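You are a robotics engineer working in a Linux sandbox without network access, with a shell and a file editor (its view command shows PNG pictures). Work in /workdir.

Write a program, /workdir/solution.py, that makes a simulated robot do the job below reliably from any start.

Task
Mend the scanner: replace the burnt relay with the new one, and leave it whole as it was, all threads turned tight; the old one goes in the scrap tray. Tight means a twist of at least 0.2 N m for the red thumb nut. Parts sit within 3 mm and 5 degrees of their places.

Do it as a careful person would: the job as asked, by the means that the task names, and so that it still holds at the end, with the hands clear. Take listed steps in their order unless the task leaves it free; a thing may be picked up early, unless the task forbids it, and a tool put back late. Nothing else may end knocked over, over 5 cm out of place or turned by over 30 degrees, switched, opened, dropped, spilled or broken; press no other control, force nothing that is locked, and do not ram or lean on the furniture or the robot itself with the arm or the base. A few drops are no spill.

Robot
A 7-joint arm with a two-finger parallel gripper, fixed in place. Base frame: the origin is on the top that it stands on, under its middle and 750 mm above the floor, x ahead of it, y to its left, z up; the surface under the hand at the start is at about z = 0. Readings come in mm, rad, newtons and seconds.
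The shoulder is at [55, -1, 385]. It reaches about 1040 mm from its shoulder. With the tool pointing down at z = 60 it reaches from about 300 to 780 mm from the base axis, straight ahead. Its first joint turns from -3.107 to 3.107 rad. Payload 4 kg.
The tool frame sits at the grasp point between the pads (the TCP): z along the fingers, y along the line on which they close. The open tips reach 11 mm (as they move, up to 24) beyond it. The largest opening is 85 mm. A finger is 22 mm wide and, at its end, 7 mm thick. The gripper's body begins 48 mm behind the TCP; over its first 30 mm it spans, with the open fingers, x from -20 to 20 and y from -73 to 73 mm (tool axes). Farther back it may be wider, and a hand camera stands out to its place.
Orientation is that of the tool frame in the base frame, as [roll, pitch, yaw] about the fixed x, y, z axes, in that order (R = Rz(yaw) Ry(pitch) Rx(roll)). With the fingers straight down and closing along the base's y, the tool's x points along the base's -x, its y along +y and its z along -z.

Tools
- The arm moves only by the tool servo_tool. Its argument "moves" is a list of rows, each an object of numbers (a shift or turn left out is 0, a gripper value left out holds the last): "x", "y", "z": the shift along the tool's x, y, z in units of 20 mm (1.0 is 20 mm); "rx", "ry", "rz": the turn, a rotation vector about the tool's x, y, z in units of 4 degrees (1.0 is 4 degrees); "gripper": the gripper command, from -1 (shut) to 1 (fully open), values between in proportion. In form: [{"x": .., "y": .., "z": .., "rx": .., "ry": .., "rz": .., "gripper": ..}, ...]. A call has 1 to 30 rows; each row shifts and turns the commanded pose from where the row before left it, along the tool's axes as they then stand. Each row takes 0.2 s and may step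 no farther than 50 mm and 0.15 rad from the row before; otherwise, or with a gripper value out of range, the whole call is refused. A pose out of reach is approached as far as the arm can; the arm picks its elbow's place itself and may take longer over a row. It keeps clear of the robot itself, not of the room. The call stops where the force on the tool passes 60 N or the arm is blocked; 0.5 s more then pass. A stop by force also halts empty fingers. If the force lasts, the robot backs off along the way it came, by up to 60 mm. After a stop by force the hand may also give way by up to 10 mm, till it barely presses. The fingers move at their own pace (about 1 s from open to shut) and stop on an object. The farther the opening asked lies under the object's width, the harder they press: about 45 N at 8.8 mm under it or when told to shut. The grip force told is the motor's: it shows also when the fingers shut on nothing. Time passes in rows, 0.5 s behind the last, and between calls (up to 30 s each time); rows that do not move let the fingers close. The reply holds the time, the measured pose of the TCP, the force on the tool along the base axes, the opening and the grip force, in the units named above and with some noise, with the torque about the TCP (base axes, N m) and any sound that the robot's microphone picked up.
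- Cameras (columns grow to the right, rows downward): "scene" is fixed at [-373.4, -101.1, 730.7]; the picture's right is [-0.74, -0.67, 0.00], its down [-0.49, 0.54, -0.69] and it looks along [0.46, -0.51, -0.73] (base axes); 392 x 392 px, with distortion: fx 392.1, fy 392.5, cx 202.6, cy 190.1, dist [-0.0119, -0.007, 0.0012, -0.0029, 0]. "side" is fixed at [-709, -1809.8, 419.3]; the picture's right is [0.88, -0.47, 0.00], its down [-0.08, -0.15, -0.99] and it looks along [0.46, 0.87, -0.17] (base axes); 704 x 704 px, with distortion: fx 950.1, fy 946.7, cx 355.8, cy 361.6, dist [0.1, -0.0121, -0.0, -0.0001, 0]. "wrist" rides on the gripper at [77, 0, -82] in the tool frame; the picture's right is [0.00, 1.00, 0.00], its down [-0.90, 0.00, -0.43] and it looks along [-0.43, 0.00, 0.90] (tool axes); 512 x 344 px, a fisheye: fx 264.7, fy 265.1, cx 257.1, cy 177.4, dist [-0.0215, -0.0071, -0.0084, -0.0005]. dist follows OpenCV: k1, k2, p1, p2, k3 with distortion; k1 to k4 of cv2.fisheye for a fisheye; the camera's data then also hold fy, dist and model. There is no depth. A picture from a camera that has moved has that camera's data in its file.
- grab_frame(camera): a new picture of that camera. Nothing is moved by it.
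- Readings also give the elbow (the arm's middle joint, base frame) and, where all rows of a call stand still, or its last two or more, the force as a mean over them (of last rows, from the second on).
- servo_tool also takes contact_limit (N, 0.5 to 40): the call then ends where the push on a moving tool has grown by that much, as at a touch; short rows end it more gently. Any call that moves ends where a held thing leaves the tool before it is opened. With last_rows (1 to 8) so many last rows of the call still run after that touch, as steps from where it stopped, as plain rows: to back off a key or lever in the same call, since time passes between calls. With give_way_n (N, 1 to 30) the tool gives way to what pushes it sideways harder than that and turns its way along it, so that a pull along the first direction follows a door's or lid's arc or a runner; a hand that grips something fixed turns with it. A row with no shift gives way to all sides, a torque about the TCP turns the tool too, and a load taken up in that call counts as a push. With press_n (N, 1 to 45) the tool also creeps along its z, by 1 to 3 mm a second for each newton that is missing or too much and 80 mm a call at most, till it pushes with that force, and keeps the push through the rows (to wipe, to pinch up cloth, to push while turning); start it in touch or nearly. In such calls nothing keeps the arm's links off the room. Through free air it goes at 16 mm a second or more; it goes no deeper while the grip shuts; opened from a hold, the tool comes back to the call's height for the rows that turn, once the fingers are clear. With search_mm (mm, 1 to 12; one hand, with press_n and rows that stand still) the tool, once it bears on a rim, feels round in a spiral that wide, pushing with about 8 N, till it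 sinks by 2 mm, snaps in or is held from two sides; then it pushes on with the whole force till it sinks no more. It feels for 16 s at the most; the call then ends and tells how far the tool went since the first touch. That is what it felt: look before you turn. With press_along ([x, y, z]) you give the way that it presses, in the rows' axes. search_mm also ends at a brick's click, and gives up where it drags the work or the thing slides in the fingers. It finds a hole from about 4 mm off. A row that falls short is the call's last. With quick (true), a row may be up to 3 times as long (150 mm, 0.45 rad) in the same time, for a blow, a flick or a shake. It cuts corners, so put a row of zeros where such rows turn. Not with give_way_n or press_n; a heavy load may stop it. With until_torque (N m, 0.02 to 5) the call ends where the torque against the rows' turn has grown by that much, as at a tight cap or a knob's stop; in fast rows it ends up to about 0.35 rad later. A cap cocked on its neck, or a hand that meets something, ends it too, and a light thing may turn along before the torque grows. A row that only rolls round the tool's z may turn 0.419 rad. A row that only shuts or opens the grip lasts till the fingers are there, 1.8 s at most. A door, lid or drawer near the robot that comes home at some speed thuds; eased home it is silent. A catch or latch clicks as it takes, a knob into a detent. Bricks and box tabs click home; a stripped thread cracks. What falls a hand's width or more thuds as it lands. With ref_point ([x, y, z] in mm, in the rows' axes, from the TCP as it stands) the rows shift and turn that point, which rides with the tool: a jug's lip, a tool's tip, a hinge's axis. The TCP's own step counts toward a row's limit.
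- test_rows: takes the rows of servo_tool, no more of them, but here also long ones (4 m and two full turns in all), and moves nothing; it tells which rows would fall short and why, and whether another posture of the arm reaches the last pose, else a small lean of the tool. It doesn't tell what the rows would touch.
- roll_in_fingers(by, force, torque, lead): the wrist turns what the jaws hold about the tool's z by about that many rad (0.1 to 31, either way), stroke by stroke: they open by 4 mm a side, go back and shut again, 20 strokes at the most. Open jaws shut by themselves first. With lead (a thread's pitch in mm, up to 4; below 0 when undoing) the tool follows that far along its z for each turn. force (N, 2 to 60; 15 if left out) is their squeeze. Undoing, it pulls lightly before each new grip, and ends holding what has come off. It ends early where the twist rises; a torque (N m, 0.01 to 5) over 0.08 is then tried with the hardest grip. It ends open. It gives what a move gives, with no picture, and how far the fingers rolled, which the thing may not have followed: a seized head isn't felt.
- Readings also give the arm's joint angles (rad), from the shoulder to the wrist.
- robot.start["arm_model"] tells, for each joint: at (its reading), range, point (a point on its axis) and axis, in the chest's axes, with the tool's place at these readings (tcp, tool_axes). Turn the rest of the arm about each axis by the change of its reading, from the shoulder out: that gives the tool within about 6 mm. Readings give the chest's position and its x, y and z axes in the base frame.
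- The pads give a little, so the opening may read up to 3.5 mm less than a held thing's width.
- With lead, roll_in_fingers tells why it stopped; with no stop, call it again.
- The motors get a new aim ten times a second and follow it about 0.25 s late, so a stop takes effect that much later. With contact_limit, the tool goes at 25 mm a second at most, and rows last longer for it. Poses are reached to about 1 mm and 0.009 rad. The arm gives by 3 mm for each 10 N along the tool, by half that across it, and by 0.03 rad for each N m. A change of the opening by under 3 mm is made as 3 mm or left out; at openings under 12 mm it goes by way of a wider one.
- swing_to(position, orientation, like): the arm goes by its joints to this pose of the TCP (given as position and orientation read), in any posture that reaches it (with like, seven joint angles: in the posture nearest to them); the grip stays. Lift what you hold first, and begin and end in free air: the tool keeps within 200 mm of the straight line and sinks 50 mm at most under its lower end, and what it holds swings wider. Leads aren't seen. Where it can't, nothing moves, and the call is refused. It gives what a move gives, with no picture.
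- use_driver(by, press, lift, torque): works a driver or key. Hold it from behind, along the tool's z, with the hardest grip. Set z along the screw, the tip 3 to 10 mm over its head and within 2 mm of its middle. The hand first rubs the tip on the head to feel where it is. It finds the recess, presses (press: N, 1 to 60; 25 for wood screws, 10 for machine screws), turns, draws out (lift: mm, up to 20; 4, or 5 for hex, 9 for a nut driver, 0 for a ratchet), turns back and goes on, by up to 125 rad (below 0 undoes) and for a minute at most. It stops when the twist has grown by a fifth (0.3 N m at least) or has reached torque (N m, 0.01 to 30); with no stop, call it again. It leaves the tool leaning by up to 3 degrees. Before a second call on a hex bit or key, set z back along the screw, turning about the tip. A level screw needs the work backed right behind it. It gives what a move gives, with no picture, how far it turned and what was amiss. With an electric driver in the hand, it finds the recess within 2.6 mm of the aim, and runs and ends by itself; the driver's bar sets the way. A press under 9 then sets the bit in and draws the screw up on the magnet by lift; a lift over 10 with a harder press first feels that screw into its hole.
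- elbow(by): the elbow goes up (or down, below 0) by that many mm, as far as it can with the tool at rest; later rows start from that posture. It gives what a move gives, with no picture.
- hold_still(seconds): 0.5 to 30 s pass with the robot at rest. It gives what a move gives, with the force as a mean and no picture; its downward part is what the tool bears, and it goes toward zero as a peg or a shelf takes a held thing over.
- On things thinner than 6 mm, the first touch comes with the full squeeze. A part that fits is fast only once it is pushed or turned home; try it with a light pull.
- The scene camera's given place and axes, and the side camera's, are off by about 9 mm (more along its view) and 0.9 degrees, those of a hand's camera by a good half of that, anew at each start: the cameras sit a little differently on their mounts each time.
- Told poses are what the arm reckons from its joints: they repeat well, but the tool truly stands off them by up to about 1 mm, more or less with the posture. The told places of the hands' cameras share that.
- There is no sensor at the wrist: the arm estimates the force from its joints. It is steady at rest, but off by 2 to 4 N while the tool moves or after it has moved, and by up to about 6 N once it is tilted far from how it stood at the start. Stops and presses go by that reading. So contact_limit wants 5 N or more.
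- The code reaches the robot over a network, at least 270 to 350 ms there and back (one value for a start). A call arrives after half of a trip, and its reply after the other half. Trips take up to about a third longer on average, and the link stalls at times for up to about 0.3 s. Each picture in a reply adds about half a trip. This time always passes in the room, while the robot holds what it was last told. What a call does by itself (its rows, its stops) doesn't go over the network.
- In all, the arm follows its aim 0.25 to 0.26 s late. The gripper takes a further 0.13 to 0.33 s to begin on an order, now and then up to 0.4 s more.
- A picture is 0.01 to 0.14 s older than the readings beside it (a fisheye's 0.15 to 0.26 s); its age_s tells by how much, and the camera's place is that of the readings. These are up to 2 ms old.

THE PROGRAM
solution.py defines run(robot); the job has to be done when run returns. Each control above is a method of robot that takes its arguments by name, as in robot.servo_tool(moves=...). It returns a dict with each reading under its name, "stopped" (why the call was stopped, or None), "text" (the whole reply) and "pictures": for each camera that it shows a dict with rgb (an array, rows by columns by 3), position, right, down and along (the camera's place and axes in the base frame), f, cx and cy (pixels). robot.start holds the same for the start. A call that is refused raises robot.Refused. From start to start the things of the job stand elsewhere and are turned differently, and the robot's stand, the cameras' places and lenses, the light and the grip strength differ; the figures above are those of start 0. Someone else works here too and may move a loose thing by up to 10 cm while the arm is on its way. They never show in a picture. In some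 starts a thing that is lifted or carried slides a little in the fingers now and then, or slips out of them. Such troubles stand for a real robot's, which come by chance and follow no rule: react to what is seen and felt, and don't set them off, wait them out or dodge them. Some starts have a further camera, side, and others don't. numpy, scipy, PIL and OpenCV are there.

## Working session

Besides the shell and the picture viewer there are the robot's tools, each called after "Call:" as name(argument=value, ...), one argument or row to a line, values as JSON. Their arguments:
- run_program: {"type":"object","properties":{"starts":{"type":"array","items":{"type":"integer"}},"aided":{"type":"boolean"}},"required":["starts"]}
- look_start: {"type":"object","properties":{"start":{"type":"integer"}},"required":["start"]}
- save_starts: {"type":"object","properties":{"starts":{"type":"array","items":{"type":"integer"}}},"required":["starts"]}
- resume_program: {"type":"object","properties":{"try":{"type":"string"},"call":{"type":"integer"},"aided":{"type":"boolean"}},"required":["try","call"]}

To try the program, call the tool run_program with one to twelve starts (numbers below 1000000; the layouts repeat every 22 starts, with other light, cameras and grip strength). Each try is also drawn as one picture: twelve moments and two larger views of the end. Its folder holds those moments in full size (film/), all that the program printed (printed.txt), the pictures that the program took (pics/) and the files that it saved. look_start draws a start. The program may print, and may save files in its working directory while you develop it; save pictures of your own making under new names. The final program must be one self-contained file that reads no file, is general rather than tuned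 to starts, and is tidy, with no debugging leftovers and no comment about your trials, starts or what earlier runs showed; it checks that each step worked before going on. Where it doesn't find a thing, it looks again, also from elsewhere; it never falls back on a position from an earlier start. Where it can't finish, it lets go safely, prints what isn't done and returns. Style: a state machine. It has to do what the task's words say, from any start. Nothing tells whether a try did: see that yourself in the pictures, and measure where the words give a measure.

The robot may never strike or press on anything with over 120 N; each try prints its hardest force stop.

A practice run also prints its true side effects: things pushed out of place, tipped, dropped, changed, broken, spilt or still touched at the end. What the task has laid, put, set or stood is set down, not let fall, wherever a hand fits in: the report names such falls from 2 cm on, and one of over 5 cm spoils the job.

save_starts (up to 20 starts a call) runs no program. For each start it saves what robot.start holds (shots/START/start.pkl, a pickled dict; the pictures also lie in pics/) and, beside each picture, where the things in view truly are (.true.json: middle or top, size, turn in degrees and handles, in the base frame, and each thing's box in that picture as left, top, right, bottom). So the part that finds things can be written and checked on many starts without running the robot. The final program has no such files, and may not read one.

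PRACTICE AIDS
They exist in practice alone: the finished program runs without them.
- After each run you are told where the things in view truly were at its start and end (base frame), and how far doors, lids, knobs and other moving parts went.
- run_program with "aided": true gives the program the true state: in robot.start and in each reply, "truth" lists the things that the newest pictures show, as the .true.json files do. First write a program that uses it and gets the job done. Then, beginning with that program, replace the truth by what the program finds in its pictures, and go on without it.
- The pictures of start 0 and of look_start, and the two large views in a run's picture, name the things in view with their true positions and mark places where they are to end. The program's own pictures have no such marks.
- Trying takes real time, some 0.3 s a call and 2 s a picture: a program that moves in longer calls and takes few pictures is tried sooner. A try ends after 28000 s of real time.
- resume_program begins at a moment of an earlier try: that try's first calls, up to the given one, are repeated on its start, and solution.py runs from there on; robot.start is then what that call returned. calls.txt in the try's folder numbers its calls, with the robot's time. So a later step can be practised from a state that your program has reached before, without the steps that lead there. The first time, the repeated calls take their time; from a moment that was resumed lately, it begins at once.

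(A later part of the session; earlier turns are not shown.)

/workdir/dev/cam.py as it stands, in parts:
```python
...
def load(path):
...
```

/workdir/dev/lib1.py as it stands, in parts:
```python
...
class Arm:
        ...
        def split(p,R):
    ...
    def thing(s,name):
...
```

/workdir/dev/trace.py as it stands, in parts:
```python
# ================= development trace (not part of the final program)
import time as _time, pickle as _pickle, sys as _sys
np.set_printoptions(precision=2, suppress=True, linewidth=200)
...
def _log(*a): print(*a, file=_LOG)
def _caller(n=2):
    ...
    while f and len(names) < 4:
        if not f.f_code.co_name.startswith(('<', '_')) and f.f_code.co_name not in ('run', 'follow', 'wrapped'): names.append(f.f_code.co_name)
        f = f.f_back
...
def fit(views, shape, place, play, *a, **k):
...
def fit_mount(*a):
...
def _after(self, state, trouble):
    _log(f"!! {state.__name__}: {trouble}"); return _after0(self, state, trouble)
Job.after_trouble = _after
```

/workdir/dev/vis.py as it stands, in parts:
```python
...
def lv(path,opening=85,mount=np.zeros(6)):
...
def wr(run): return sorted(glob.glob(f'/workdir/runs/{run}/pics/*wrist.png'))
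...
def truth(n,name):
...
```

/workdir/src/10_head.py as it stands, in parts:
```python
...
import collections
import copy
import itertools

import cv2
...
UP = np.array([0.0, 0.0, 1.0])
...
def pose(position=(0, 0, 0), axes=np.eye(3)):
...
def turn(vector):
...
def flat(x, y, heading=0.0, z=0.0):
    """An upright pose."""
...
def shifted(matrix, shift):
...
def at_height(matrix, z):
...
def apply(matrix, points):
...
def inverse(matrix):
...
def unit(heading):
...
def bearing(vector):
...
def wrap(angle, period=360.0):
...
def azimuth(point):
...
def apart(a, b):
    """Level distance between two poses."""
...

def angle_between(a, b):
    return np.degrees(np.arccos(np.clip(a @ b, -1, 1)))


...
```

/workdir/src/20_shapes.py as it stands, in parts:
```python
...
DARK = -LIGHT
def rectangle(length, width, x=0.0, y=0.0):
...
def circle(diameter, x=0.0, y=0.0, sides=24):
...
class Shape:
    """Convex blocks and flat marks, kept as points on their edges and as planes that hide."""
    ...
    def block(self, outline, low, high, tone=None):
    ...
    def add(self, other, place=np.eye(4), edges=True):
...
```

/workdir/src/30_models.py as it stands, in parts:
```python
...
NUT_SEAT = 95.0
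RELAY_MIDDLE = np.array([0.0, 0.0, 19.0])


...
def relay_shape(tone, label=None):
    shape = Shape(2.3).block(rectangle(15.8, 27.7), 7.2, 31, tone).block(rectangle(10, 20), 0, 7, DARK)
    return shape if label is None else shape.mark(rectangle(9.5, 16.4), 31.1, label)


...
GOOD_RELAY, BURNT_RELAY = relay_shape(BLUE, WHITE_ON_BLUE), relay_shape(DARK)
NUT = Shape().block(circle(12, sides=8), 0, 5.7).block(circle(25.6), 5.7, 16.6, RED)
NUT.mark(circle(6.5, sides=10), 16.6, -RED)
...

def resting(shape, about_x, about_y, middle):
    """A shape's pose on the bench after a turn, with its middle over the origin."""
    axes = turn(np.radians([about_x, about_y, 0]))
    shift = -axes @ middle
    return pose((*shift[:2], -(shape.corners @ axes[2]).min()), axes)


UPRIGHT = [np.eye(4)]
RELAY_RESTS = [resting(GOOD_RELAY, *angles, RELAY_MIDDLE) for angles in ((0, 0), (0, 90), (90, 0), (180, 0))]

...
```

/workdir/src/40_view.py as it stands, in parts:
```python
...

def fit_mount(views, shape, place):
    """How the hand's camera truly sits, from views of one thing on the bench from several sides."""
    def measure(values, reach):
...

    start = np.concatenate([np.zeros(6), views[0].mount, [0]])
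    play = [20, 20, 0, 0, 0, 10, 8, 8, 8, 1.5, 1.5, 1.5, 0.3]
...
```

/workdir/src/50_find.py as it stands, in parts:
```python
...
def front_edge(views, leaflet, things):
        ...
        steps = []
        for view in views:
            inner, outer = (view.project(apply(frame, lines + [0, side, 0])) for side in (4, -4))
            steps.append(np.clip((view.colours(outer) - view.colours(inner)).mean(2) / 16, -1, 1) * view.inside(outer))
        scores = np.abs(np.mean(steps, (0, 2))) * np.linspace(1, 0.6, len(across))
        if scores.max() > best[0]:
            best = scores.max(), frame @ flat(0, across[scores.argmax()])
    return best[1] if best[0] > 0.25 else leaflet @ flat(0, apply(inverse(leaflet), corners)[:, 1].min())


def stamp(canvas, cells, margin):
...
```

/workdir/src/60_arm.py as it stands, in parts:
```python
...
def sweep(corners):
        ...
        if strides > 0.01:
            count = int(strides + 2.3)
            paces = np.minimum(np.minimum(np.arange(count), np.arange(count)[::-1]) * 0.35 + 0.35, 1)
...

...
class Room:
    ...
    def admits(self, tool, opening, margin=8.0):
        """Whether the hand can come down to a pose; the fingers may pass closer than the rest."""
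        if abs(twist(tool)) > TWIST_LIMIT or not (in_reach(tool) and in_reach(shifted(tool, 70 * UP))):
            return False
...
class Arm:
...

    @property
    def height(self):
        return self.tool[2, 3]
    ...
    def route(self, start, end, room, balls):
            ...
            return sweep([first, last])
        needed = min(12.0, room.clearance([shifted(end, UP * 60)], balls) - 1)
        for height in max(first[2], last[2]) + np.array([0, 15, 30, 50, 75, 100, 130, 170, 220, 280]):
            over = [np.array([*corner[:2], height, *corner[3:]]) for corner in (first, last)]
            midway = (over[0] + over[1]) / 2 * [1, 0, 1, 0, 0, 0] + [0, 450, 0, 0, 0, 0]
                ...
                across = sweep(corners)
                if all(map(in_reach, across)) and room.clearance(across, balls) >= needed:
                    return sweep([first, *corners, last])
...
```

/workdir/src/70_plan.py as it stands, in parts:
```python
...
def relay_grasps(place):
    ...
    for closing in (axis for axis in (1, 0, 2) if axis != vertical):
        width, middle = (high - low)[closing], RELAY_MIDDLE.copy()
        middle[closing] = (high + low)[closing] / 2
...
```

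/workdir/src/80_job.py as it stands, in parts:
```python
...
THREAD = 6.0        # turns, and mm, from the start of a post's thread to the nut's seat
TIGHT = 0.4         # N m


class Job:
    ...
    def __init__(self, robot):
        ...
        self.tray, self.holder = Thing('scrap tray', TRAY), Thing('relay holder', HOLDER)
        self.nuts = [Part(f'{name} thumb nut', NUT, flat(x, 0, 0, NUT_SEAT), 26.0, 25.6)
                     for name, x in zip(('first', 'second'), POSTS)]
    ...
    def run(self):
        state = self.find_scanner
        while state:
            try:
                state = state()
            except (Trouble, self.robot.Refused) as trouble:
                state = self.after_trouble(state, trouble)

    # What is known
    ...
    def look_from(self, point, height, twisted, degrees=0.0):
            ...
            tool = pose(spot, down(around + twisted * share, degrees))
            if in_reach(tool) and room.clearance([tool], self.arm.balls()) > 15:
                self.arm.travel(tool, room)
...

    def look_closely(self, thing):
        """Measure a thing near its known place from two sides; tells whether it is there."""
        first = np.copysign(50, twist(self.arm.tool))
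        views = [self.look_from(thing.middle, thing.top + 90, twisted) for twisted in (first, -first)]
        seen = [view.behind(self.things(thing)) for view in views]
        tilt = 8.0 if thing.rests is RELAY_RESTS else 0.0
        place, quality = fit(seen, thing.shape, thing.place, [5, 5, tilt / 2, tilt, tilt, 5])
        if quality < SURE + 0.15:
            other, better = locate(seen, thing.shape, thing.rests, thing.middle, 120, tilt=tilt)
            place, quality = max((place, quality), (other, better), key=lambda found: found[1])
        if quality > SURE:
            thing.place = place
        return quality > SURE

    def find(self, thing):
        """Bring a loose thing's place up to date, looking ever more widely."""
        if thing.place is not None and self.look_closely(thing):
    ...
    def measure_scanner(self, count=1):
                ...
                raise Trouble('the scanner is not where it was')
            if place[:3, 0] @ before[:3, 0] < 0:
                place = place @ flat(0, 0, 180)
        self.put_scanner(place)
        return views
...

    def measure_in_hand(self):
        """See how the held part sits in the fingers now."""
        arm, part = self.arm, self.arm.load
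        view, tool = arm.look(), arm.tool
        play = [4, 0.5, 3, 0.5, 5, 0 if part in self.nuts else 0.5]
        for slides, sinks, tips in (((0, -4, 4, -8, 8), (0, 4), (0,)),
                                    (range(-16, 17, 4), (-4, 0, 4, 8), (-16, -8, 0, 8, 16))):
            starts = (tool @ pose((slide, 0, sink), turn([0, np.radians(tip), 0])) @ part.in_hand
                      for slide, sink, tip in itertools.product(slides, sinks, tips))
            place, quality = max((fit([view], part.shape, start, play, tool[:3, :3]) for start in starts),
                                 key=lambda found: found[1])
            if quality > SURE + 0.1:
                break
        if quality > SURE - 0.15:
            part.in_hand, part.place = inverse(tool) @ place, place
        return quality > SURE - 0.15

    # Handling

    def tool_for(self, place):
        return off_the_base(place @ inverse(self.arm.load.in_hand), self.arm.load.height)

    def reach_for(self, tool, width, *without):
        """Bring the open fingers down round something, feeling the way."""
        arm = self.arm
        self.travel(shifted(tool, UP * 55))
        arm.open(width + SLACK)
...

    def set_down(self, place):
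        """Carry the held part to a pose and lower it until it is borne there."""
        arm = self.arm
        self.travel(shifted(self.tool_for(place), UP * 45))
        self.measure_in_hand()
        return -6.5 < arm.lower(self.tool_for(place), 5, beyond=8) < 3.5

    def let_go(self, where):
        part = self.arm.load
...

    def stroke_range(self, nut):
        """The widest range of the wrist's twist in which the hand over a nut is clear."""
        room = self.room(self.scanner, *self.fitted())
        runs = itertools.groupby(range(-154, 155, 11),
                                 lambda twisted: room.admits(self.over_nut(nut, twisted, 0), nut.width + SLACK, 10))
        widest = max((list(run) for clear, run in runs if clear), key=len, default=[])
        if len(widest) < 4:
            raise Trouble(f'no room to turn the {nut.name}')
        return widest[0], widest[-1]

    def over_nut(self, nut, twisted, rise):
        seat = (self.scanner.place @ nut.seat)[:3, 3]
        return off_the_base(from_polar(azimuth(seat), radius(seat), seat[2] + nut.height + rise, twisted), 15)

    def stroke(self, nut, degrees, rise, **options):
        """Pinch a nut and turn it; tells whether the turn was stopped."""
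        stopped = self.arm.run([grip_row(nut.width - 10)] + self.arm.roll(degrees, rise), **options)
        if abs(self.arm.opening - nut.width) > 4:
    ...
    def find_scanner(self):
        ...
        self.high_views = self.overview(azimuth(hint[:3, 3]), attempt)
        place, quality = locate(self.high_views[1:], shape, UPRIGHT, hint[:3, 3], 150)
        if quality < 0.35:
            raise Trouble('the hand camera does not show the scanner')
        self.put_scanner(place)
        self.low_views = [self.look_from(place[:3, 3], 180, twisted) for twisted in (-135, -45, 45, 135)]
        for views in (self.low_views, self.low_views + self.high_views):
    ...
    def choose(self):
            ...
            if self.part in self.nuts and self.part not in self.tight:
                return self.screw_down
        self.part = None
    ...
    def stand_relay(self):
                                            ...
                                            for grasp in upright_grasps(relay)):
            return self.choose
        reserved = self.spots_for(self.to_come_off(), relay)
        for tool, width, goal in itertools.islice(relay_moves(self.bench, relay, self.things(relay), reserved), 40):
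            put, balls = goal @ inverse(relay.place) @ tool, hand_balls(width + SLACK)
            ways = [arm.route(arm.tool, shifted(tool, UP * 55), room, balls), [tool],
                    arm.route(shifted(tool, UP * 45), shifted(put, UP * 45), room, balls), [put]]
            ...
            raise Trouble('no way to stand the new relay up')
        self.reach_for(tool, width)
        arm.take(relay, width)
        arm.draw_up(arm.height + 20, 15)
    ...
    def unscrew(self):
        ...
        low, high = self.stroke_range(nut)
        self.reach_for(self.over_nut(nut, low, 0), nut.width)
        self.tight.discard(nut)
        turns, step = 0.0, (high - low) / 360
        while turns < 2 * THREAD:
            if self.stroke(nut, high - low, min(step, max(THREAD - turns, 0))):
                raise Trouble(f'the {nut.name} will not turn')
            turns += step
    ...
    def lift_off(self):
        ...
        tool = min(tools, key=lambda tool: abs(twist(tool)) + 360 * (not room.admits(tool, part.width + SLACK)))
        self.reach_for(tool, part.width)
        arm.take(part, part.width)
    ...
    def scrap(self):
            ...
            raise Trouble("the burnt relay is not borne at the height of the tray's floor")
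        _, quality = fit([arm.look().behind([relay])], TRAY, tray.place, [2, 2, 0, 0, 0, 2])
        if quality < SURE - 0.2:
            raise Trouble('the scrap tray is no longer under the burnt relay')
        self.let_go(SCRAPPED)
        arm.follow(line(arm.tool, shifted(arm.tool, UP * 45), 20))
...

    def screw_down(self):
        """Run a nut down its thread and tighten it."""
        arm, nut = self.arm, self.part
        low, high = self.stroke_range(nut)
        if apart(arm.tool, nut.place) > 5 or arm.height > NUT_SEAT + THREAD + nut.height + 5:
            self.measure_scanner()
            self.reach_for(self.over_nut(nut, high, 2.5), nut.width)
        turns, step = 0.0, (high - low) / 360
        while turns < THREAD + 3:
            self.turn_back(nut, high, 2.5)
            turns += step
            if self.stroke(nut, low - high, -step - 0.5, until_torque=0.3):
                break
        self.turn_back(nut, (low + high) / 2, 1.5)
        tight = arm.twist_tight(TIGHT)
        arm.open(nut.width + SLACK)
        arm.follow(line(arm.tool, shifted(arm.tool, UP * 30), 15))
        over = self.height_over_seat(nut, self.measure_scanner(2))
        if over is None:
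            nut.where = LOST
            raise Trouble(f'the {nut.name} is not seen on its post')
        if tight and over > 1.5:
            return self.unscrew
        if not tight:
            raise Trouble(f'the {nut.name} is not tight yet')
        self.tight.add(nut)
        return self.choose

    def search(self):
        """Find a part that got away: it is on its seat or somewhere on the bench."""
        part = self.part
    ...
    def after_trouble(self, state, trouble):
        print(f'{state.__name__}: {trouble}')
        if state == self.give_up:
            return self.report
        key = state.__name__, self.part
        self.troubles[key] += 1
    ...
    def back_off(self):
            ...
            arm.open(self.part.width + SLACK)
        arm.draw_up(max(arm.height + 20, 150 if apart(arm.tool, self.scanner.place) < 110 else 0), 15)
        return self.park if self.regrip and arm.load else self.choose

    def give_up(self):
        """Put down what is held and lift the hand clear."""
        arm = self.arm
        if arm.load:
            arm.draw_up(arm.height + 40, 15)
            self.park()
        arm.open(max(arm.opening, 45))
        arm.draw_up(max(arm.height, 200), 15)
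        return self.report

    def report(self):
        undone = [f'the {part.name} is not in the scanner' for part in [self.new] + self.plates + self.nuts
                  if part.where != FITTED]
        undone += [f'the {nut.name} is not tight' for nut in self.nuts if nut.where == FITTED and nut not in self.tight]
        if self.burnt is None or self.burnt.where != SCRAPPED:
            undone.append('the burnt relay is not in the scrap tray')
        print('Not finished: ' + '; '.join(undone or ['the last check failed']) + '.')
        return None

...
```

View /tmp/a.png

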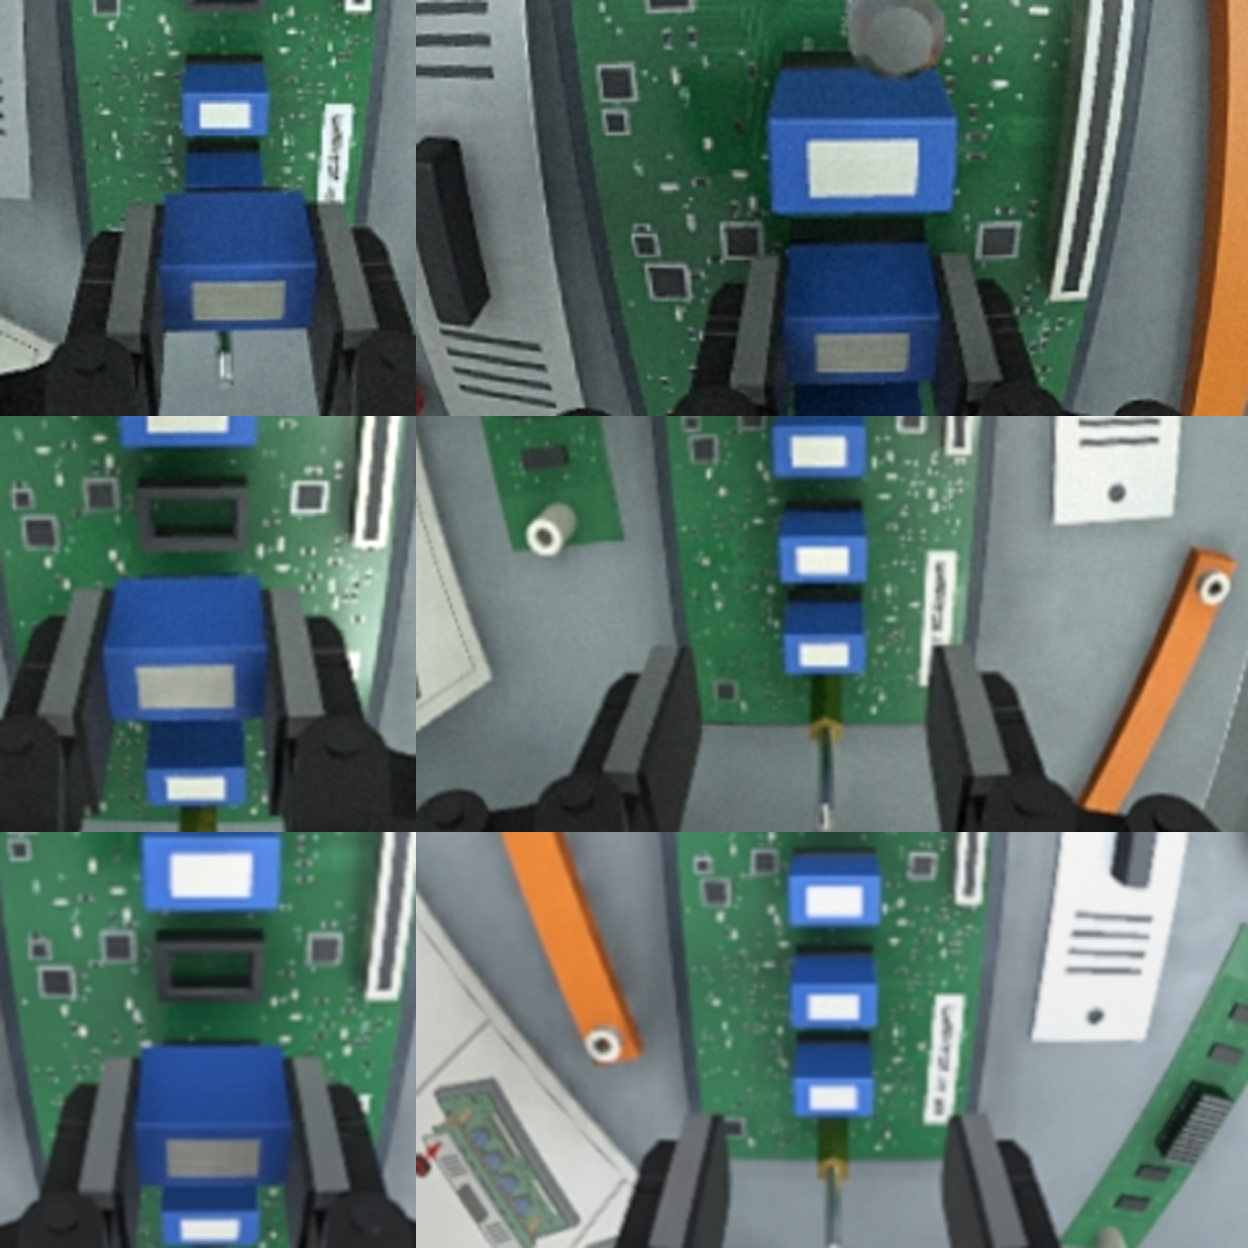

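```bash
cd /workdir; cat > dev/ed.py <<'EOF'
def sub(path, old, new):
    path = '/workdir/src/' + path; s = open(path).read()
    assert s.count(old) == 1, (path, s.count(old), old[:70])
    open(path, 'w').write(s.replace(old, new))
def method(path, name, new):
    """replace a def (any indent) up to the next def/class/comment of the same or lower indent"""
    import re
    path = '/workdir/src/' + path; lines = open(path).read().split('\n')
    at = [i for i, l in enumerate(lines) if re.match(rf'\s*def {name}\(', l)]; assert len(at) == 1, (name, at)
    i = at[0]; ind = len(lines[i]) - len(lines[i].lstrip()); j = i + 1
    while j < len(lines) and (not lines[j].strip() or len(lines[j]) - len(lines[j].lstrip()) > ind): j += 1
    while not lines[j - 1].strip(): j -= 1
    lines[i:j] = new.strip('\n').split('\n') if new else []
    open(path, 'w').write('\n'.join(lines))
EOF
cat > /tmp/e.py <<'EOF'
exec(open('/workdir/dev/ed.py').read())
sub('10_head.py','import copy\n','import copy\nimport functools\n')
sub('10_head.py','''def angle_between(a, b):''','''def facing_like(place, before):
    """Of a pose and its half turn, the one that is turned less from an earlier pose."""
    return place @ flat(0, 0, 180) if before is not None and place[:3, 0] @ before[:3, 0] < 0 else place


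def angle_between(a, b):''')
sub('10_head.py','- 33.15\n\n','- 33.15\n')
sub('20_shapes.py','''    @property
    def middle''','''    @functools.cached_property
    def middle''')
sub('30_models.py','RELAY_MIDDLE = np.array([0.0, 0.0, 19.0])\n','')
sub('30_models.py','''    shape = Shape(2.3).block(rectangle(15.8, 27.7), 7.2, 31, tone).block(rectangle(10, 20), 0, 7, DARK)
''','''    shape = Shape(2.3).block(rectangle(15.9, 27.8), 7.1, 31, tone).block(rectangle(10, 20), 0, 7, DARK)
    shape.middle = 19 * UP
''')
sub('30_models.py','circle(25.6), 5.7','circle(26.1), 5.7')
sub('30_models.py','''def resting(shape, about_x, about_y, middle):''','''def resting(shape, about_x, about_y):''')
sub('30_models.py','shift = -axes @ middle','shift = -axes @ shape.middle')
sub('30_models.py','*angles, RELAY_MIDDLE)','*angles)')
sub('70_plan.py','RELAY_MIDDLE.copy()','GOOD_RELAY.middle.copy()')

method('50_find.py','locate','''
def quarter_turns(shape, place):
    """A pose turned round the shape's middle, about whichever of its axes stands upright."""
    axis, middle = np.eye(3)[np.abs(place[2, :3]).argmax()], pose(shape.middle)
    return [place @ middle @ pose(axes=turn(axis * quarter * np.pi / 2)) @ inverse(middle) for quarter in range(4)]


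def locate(views, shape, rests, centre, span, allowed=lambda place: True, rise=0.0, tilt=0.0, hunch=None):
    """The pose of a resting shape that the views confirm best, and how well they do."""
    def plausible(place):
        return allowed(place) and any(view.shows(apply(place, shape.middle)) for view in views)

    def best_of(places):
        fits = (fit(views, shape, place, [10, 10, rise, tilt, tilt, 10]) for place in places)
        return max(fits, key=lambda found: found[1])

    votes = sorted((guess for rest in rests for guess in guesses(views, shape, rest, centre, span)),
                   key=lambda guess: -guess[1])
    likeliest = [place for place, _ in votes if plausible(place)][:8] + ([] if hunch is None else [hunch])
    if not likeliest:
        return None, 0.0
    return best_of(quarter_turns(shape, best_of(likeliest)[0]))
''')

method('60_arm.py','in_reach','''
def strain(tool):
    """How far a pose lies beyond the arm's reach or the wrist's bend; below 0 it can be taken."""
    wrist = apply(tool, -UP * WRIST) - SHOULDER
    span = np.linalg.norm(wrist)
    cosine = (FOREARM ** 2 + span ** 2 - UPPER_ARM ** 2) / (2 * FOREARM * span)
    pitch = np.arcsin(wrist[2] / span) - np.arccos(np.clip(cosine, -1, 1))
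    bend = angle_between(unit(bearing(wrist)) * np.cos(pitch) + UP * np.sin(pitch), tool[:3, 2])
    return max(244 - span, span - 716, bend - 112)
''')
sub('60_arm.py','not (in_reach(tool) and in_reach(shifted(tool, 70 * UP)))','max(strain(tool), strain(shifted(tool, 70 * UP))) > 0')
sub('60_arm.py','int(strides + 2.3)','int(strides + 2.9)')
sub('60_arm.py','''        needed = min(12.0, room.clearance([shifted(end, UP * 60)], balls) - 1)
''','''        needed = min(12.0, room.clearance([shifted(end, UP * 60)], balls) - 1)
        bearable = max(0.0, strain(start) + 3)
''')
sub('60_arm.py','all(map(in_reach, across))','max(map(strain, across)) < bearable')
sub('80_job.py','if in_reach(tool) and','if strain(tool) < 0 and')
sub('80_job.py',', 26.0, 25.6)',', 26.0, 26.0)')
method('80_job.py','run' if False else 'spot','''
    def spot(self, thing, views, centre, span, close=False):
        """Look for a thing on the bench in some views; tells whether it was found."""
        def allowed(place):
            if thing is self.leaflet:
                return apply(inverse(place), self.scanner.middle)[1] < -50
            return -450 < apply(inverse(self.leaflet.place), apply(place, thing.shape.middle))[1] < 0

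        views = [view.behind(self.things(thing)) for view in views]
        tilt = 8.0 if close and thing.rests is not UPRIGHT else 0.0
        place, quality = locate(views, thing.shape, thing.rests, centre, span, allowed, tilt / 2, tilt, thing.place)
        if quality < (SURE if close else SURE - 0.1):
            return False
        thing.place = place if thing is self.leaflet else facing_like(place, thing.place)
        return True
''')
method('80_job.py','look_closely','''
    def look_closely(self, thing):
        """Measure a thing near its known place from two sides; tells whether it is there."""
        first = np.copysign(50, twist(self.arm.tool))
        views = [self.look_from(thing.middle, thing.top + 90, twisted) for twisted in (first, -first)]
        if not self.spot(thing, views, thing.middle, 120, close=True):
            return False
        if abs(thing.place[2, 2]) > 0.5:
            return True
        # Only its ends tell which way round a part lies.
        axis = unit(bearing(thing.place[:, 2]))
        points = [thing.middle + side * axis for side in (-100, 100)]
        across = wrap(bearing(axis) + 90 - azimuth(thing.middle), 180)
        views += [self.look_from(point, thing.top + 70, across) for point in points]
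        return self.spot(thing, views, thing.middle, 30, close=True)
''')
sub('80_job.py','''            if place[:3, 0] @ before[:3, 0] < 0:
                place = place @ flat(0, 0, 180)
        self.put_scanner(place)''','''        self.put_scanner(facing_like(place, before))''')
method('80_job.py','measure_in_hand','''
    def measure_in_hand(self):
        """See how the held part sits in the fingers now; tells whether the picture shows it."""
        arm, part = self.arm, self.arm.load
        view, tool, spin = arm.look(), arm.tool, 0 if part in self.nuts else 0.5
        place, quality = fit([view], part.shape, part.place, [1, 0.5, 0, 0.3, 0.5, spin], tool[:3, :3])
        if quality < SURE + 0.1 or np.linalg.norm(apply(place, part.shape.middle) - part.middle) > 1.5:
            starts = (tool @ pose((slide, 0, sink), turn([0, np.radians(tip), 0])) @ part.in_hand
                      for slide, sink, tip in itertools.product(range(-16, 17, 4), (-4, 0, 4, 8), (-14, -7, 0, 7, 14)))
            slid, better = max((fit([view], part.shape, start, [4, 0.5, 3, 0.5, 5, spin], tool[:3, :3])
                                for start in starts), key=lambda found: found[1])
            if better > max(quality + 0.03, SURE + 0.05):
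                place, quality = slid, better
        if quality > SURE - 0.15:
            part.in_hand, part.place = inverse(tool) @ place, place
        return quality > SURE - 0.15

    def make_sure_of(self, thing):
        """One more look from where the hand is: the thing must not have been moved meanwhile."""
        fitted = self.fitted() if thing is self.scanner else []
        shape = self.scanner_shape(True) if fitted else thing.shape
        view = self.arm.look().behind(self.things(thing, *fitted))
        place, quality = fit([view], shape, thing.place, [2, 2, 0, 0, 0, 1])
        if quality < SURE - 0.2 or apart(place, thing.place) > 4:
            raise Trouble(f'the {thing.name} is no longer where it was')
''')
method('80_job.py','reach_for','''
    def reach_for(self, part, tool, width):
        """Bring the open fingers down round a part, feeling the way."""
        arm = self.arm
        self.travel(shifted(tool, UP * 50))
        arm.open(width + SLACK)
        self.make_sure_of(self.scanner if part.where == FITTED else part)
        if arm.lower(shifted(tool, UP * 4)) > 3:
            raise Trouble(f'the fingers did not get down round the {part.name}')
        arm.steer(tool, 0.7)
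''')
method('80_job.py','set_down','''
    def set_down(self, place):
        """Carry the held part to a pose and lower it; tells whether it is borne at that height."""
        arm = self.arm
        self.travel(shifted(self.tool_for(place), UP * 45))
        doubt = 4 if arm.load is not self.burnt and self.measure_in_hand() else 9
        return -doubt - 3 < arm.lower(self.tool_for(place), 5, beyond=doubt + 5) < doubt
''')
method('80_job.py','stroke_range','''
    def stroke_range(self, nut):
        """The wrist's twists between which the hand and the arm are clear over a nut."""
        room = self.room(self.scanner, *self.fitted())
        runs = itertools.groupby(range(-130, 131, 10),
                                 lambda twisted: room.admits(self.over_nut(nut, twisted, 0), nut.width + SLACK, 10))
        twists = max((list(run) for clear, run in runs if clear), key=len, default=[])
        spare = sum(self.troubles[state, nut] for state in ('unscrew', 'screw_down'))
        twists = twists[spare:len(twists) - spare]
        while len(twists) > 3:
            low, high = twists[0], twists[-1]
            stroke = [self.over_nut(nut, twisted, 0) for twisted in ((low + high) / 2, low, (low + high) / 2, high)]
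            if self.arm.can_follow([self.arm.tool] + stroke):
                return low, high
            twists = twists[1:-1]
        raise Trouble(f'no room to turn the {nut.name}')
''')
sub('80_job.py','''        place, quality = locate(self.high_views[1:], shape, UPRIGHT, hint[:3, 3], 150)
        if quality < 0.35:
            raise Trouble('the hand camera does not show the scanner')
        self.put_scanner(place)
''','''        levels = [flat(0, 0, 0, z) for z in (-14, 0, 14)]
        place, quality = locate(self.high_views[1:], shape, levels, hint[:3, 3], 150, rise=10, hunch=hint)
        if quality < 0.35:
            raise Trouble('the hand camera does not show the scanner')
        # The scanner stands on the bench, so its seeming height is an error of the camera's place.
        mount = np.append(-place[2, 3] * self.high_views[1].told[2, :3], np.zeros(3))
        place = at_height(place, 0)
        self.put_scanner(place)
''')
sub('80_job.py','''            for view in views:
                view.mount = arm.mount
            arm.mount, place, quality = fit_mount(views, shape, place)
        if quality < SURE:
            arm.mount = np.zeros(6)
            raise Trouble('the views of the scanner disagree')
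        for view in views:
            view.mount = arm.mount
        self.put_scanner(place)''','''            mount, place, quality = fit_mount(views, shape, place, mount)
        if quality < SURE:
            raise Trouble('the views of the scanner disagree')
        arm.mount = mount
        self.put_scanner(place)''')
sub('40_view.py','''def fit_mount(views, shape, place):
    """How the hand's camera truly sits, from views of one thing on the bench from several sides."""''','''def fit_mount(views, shape, place, mount):
    """Learn how the hand's camera truly sits, from views of one thing on the bench from several sides."""''')
sub('40_view.py','np.zeros(6), views[0].mount, [0]','np.zeros(6), mount, [0]')
sub('80_job.py','''        self.reach_for(tool, width)
        arm.take(relay, width)''','''        self.reach_for(relay, tool, width)
        arm.take(relay, width)''')
sub('80_job.py','''        self.reach_for(tool, width)
        arm.take(part, width)''','''        self.reach_for(part, tool, width)
        arm.take(part, width)''')
sub('80_job.py','self.reach_for(tool, part.width)','self.reach_for(part, tool, part.width)')
sub('80_job.py','arm.route(arm.tool, shifted(tool, UP * 55)','arm.route(arm.tool, shifted(tool, UP * 50)')
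sub('80_job.py','''        self.reach_for(self.over_nut(nut, low, 0), nut.width)
''','''        self.reach_for(nut, self.over_nut(nut, (low + high) / 2, 0), nut.width)
''')
sub('80_job.py','''        while turns < 2 * THREAD:
''','''        while turns < 2 * THREAD:
            self.turn_back(nut, low, min(turns, THREAD))
''')
sub('80_job.py','''                return self.choose
            self.turn_back(nut, low, min(turns, THREAD))
''','''                return self.choose
''')
sub('80_job.py','''        _, quality = fit([arm.look().behind([relay])], TRAY, tray.place, [2, 2, 0, 0, 0, 2])
        if quality < SURE - 0.2:
            raise Trouble('the scrap tray is no longer under the burnt relay')
''','''        self.make_sure_of(tray)
''')
method('80_job.py','screw_down','''
    def screw_down(self):
        """Run a nut down its thread and tighten it."""
        arm, nut = self.arm, self.part
        at_hand = apart(arm.tool, nut.place) < 5 and arm.height < NUT_SEAT + THREAD + nut.height + 5
        if not at_hand:
            self.measure_scanner()
        low, high = self.stroke_range(nut)
        if not at_hand:
            self.reach_for(nut, self.over_nut(nut, (low + high) / 2, 2.5), nut.width)
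        turns, step, tight = 0.0, (high - low) / 360, False
        while turns < THREAD + 4 and not tight:
            self.turn_back(nut, high, 2.5)
            turns += step
            if self.stroke(nut, low - high, -step - 0.5, until_torque=0.3) or turns > THREAD + 2:
                self.turn_back(nut, (low + high) / 2, 1.5)
                tight = arm.twist_tight(TIGHT)
        arm.open(nut.width + SLACK)
        arm.follow(line(arm.tool, shifted(arm.tool, UP * 30), 15))
        over = self.height_over_seat(nut, self.measure_scanner(2))
        if over is None:
            nut.where = LOST
            raise Trouble(f'the {nut.name} is not seen on its post')
        if tight and over > 4.5:
            return self.unscrew
        if not tight or over > 1:
            raise Trouble(f'the {nut.name} is not tight yet')
        self.tight.add(nut)
        return self.choose
''')
sub('80_job.py','''        arm.draw_up(max(arm.height + 20, 150 if apart(arm.tool, self.scanner.place) < 110 else 0), 15)
''','''        over_scanner = self.scanner.place is not None and apart(arm.tool, self.scanner.place) < 110
        if arm.height < 200:
            arm.draw_up(max(arm.height + 20, 150 * over_scanner), 15)
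''')
method('80_job.py','give_up','''
    def give_up(self):
        """Lay what is held on a free spot."""
        if self.arm.load:
            self.arm.draw_up(self.arm.height + 40, 15)
            self.park()
        return self.withdraw

    def withdraw(self):
        """Lower whatever is still held until it is borne, let go and lift the hand clear."""
        arm = self.arm
        if arm.load:
            arm.lower(at_height(arm.tool, 10))
            self.let_go(LOOSE)
        arm.open(max(arm.opening, 45))
        arm.draw_up(max(arm.height, 200), 15)
        return self.report
''')
sub('80_job.py','''        if state == self.give_up:
            return self.report
''','''        if state in (self.give_up, self.withdraw):
            return self.withdraw if state == self.give_up else self.report
''')
sub('80_job.py','''        state = self.find_scanner
        while state:
            try:
                state = state()
            except (Trouble, self.robot.Refused) as trouble:
                state = self.after_trouble(state, trouble)
''','''        state, steps = self.find_scanner, 0
        while state:
            steps += 1
            try:
                state = self.give_up() if steps == MOST_STEPS else state()
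            except (Trouble, ValueError, self.robot.Refused) as trouble:
                state = self.after_trouble(self.give_up if steps == MOST_STEPS else state, trouble)
''')
sub('80_job.py','''            steps += 1
            try:
                state = self.give_up() if steps == MOST_STEPS else state()
            except (Trouble, ValueError, self.robot.Refused) as trouble:
                state = self.after_trouble(self.give_up if steps == MOST_STEPS else state, trouble)
''','''            steps += 1
            if steps == MOST_STEPS:
                state = self.give_up
            try:
                state = state()
            except (Trouble, ValueError, self.robot.Refused) as trouble:
                state = self.after_trouble(state, trouble)
''')
sub('80_job.py','TIGHT = 0.4         # N m\n','TIGHT = 0.4         # N m\nMOST_STEPS = 220\n')
EOF
python /tmp/e.py
python - <<'EOF'
p='/workdir/dev/trace.py'; s=open(p).read()
s=s.replace("import time as _time, pickle as _pickle, sys as _sys","import time as _time, pickle as _pickle, sys as _sys, warnings as _w, traceback as _tb\n_w.filterwarnings('ignore', 'Gimbal')")
s=s.replace('''    _log(f"!! {state.__name__}: {trouble}"); return''','''    if isinstance(trouble, ValueError): _tb.print_exception(trouble); _tb.print_exception(trouble, file=_LOG)
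    _log(f"!! {state.__name__}: {trouble}"); return''')
s=s.replace("l[:110]","l[:170].replace('the force on the tool changed by as much as was asked; the commanded pose now lies on the ','TOUCH ')")
s=s.replace("f.f_code.co_name not in ('run', 'follow', 'wrapped')","f.f_code.co_name not in ('run', 'follow', 'wrapped', 'travel')")
s+='''
_cf0 = Arm.can_follow
def _cf(self, path):
    r = _cf0(self, path); _log(f"    can_follow {_caller()} {r}"); return r
Arm.can_follow = _cf
'''
open(p,'w').write(s)
EOF
./build.sh; grep -n 'in_reach\|RELAY_MIDDLE' src/*.py; cat > /tmp/v.py <<'EOF'
exec(open('/workdir/dev/vis.py').read())
import time
class R: start=pickle.load(open('/workdir/shots/9/start.pkl','rb'))
j=Job(R); shape=j.scanner_shape(True)
rng=np.random.default_rng(0)
for run in ['014_start%d'%n for n in (0,1,9)]:
    n=int(run.split('start')[1]); t=truth(n,'relay scanner')[0]; true=flat(*t['centre'][:2],t['yaw'])
    v=lv(wr(run)[2]); out=[]
    for k in range(6):
        v.mount=np.r_[rng.normal(0,3,3),rng.normal(0,.3,3)] if k else np.zeros(6)
        hint=true@flat(*(unit(rng.uniform(0,360))*18)[:2],rng.normal(0,2))
        t0=time.time()
        p,q=locate([v],shape,[flat(0,0,0,z) for z in (-14,0,14)],hint[:3,3],150,rise=10,hunch=hint)
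        out.append(f'{apart(p,true):.0f}/{p[2,3]:.0f}/{q:.2f} {time.time()-t0:.1f}s')
    print(run,*out,sep='  ')
m=[0.66,-1.41,3.33,0.11,-0.26,0.25]
vs=[lv(f,85,m) for f in wr('014_start3')[-3:-1]]
t0=time.time(); p,q=locate(vs,GOOD_RELAY,RELAY_RESTS,np.array([612,-262,0]),120,rise=4,tilt=8); print(p[:3,2],q,time.time()-t0)
# row sizes
worst=np.zeros(2)
for k in range(3000):
    a,b=[np.array([rng.uniform(-60,60),rng.uniform(240,760),rng.uniform(20,350),rng.uniform(-160,160),*rng.normal(0,.3,2)]) for _ in 'ab']
    b=a+(b-a)*rng.uniform(0,1)*(rng.uniform(size=6)<.6); path=sweep([a,b])
    for s,e in zip(path,path[1:]): worst=np.maximum(worst,[np.linalg.norm(x) for x in difference(s,e)])
print(worst*[1,100])
EOF
python /tmp/v.py
```

```text
1690 solution.py
014_start0  7/-5/0.79 1.2s  11/-4/0.78 1.2s  4/2/0.87 1.2s  7/-5/0.87 1.2s  2/-4/0.88 1.3s  9/-3/0.79 1.3s
014_start1  8/-1/0.79 1.3s  12/-7/0.78 1.3s  7/3/0.79 1.3s  9/-7/0.80 1.3s  16/-3/0.79 1.3s  15/-0/0.79 1.3s
014_start9  4/15/0.84 1.3s  1/14/0.84 1.2s  4/14/0.84 1.3s  8/16/0.90 1.2s  3/17/0.84 1.3s  10/14/0.84 1.3s
[ 0.98  0.01 -0.21] 0.7379319237767146 1.4876294136047363
[41.99 13.99]
```

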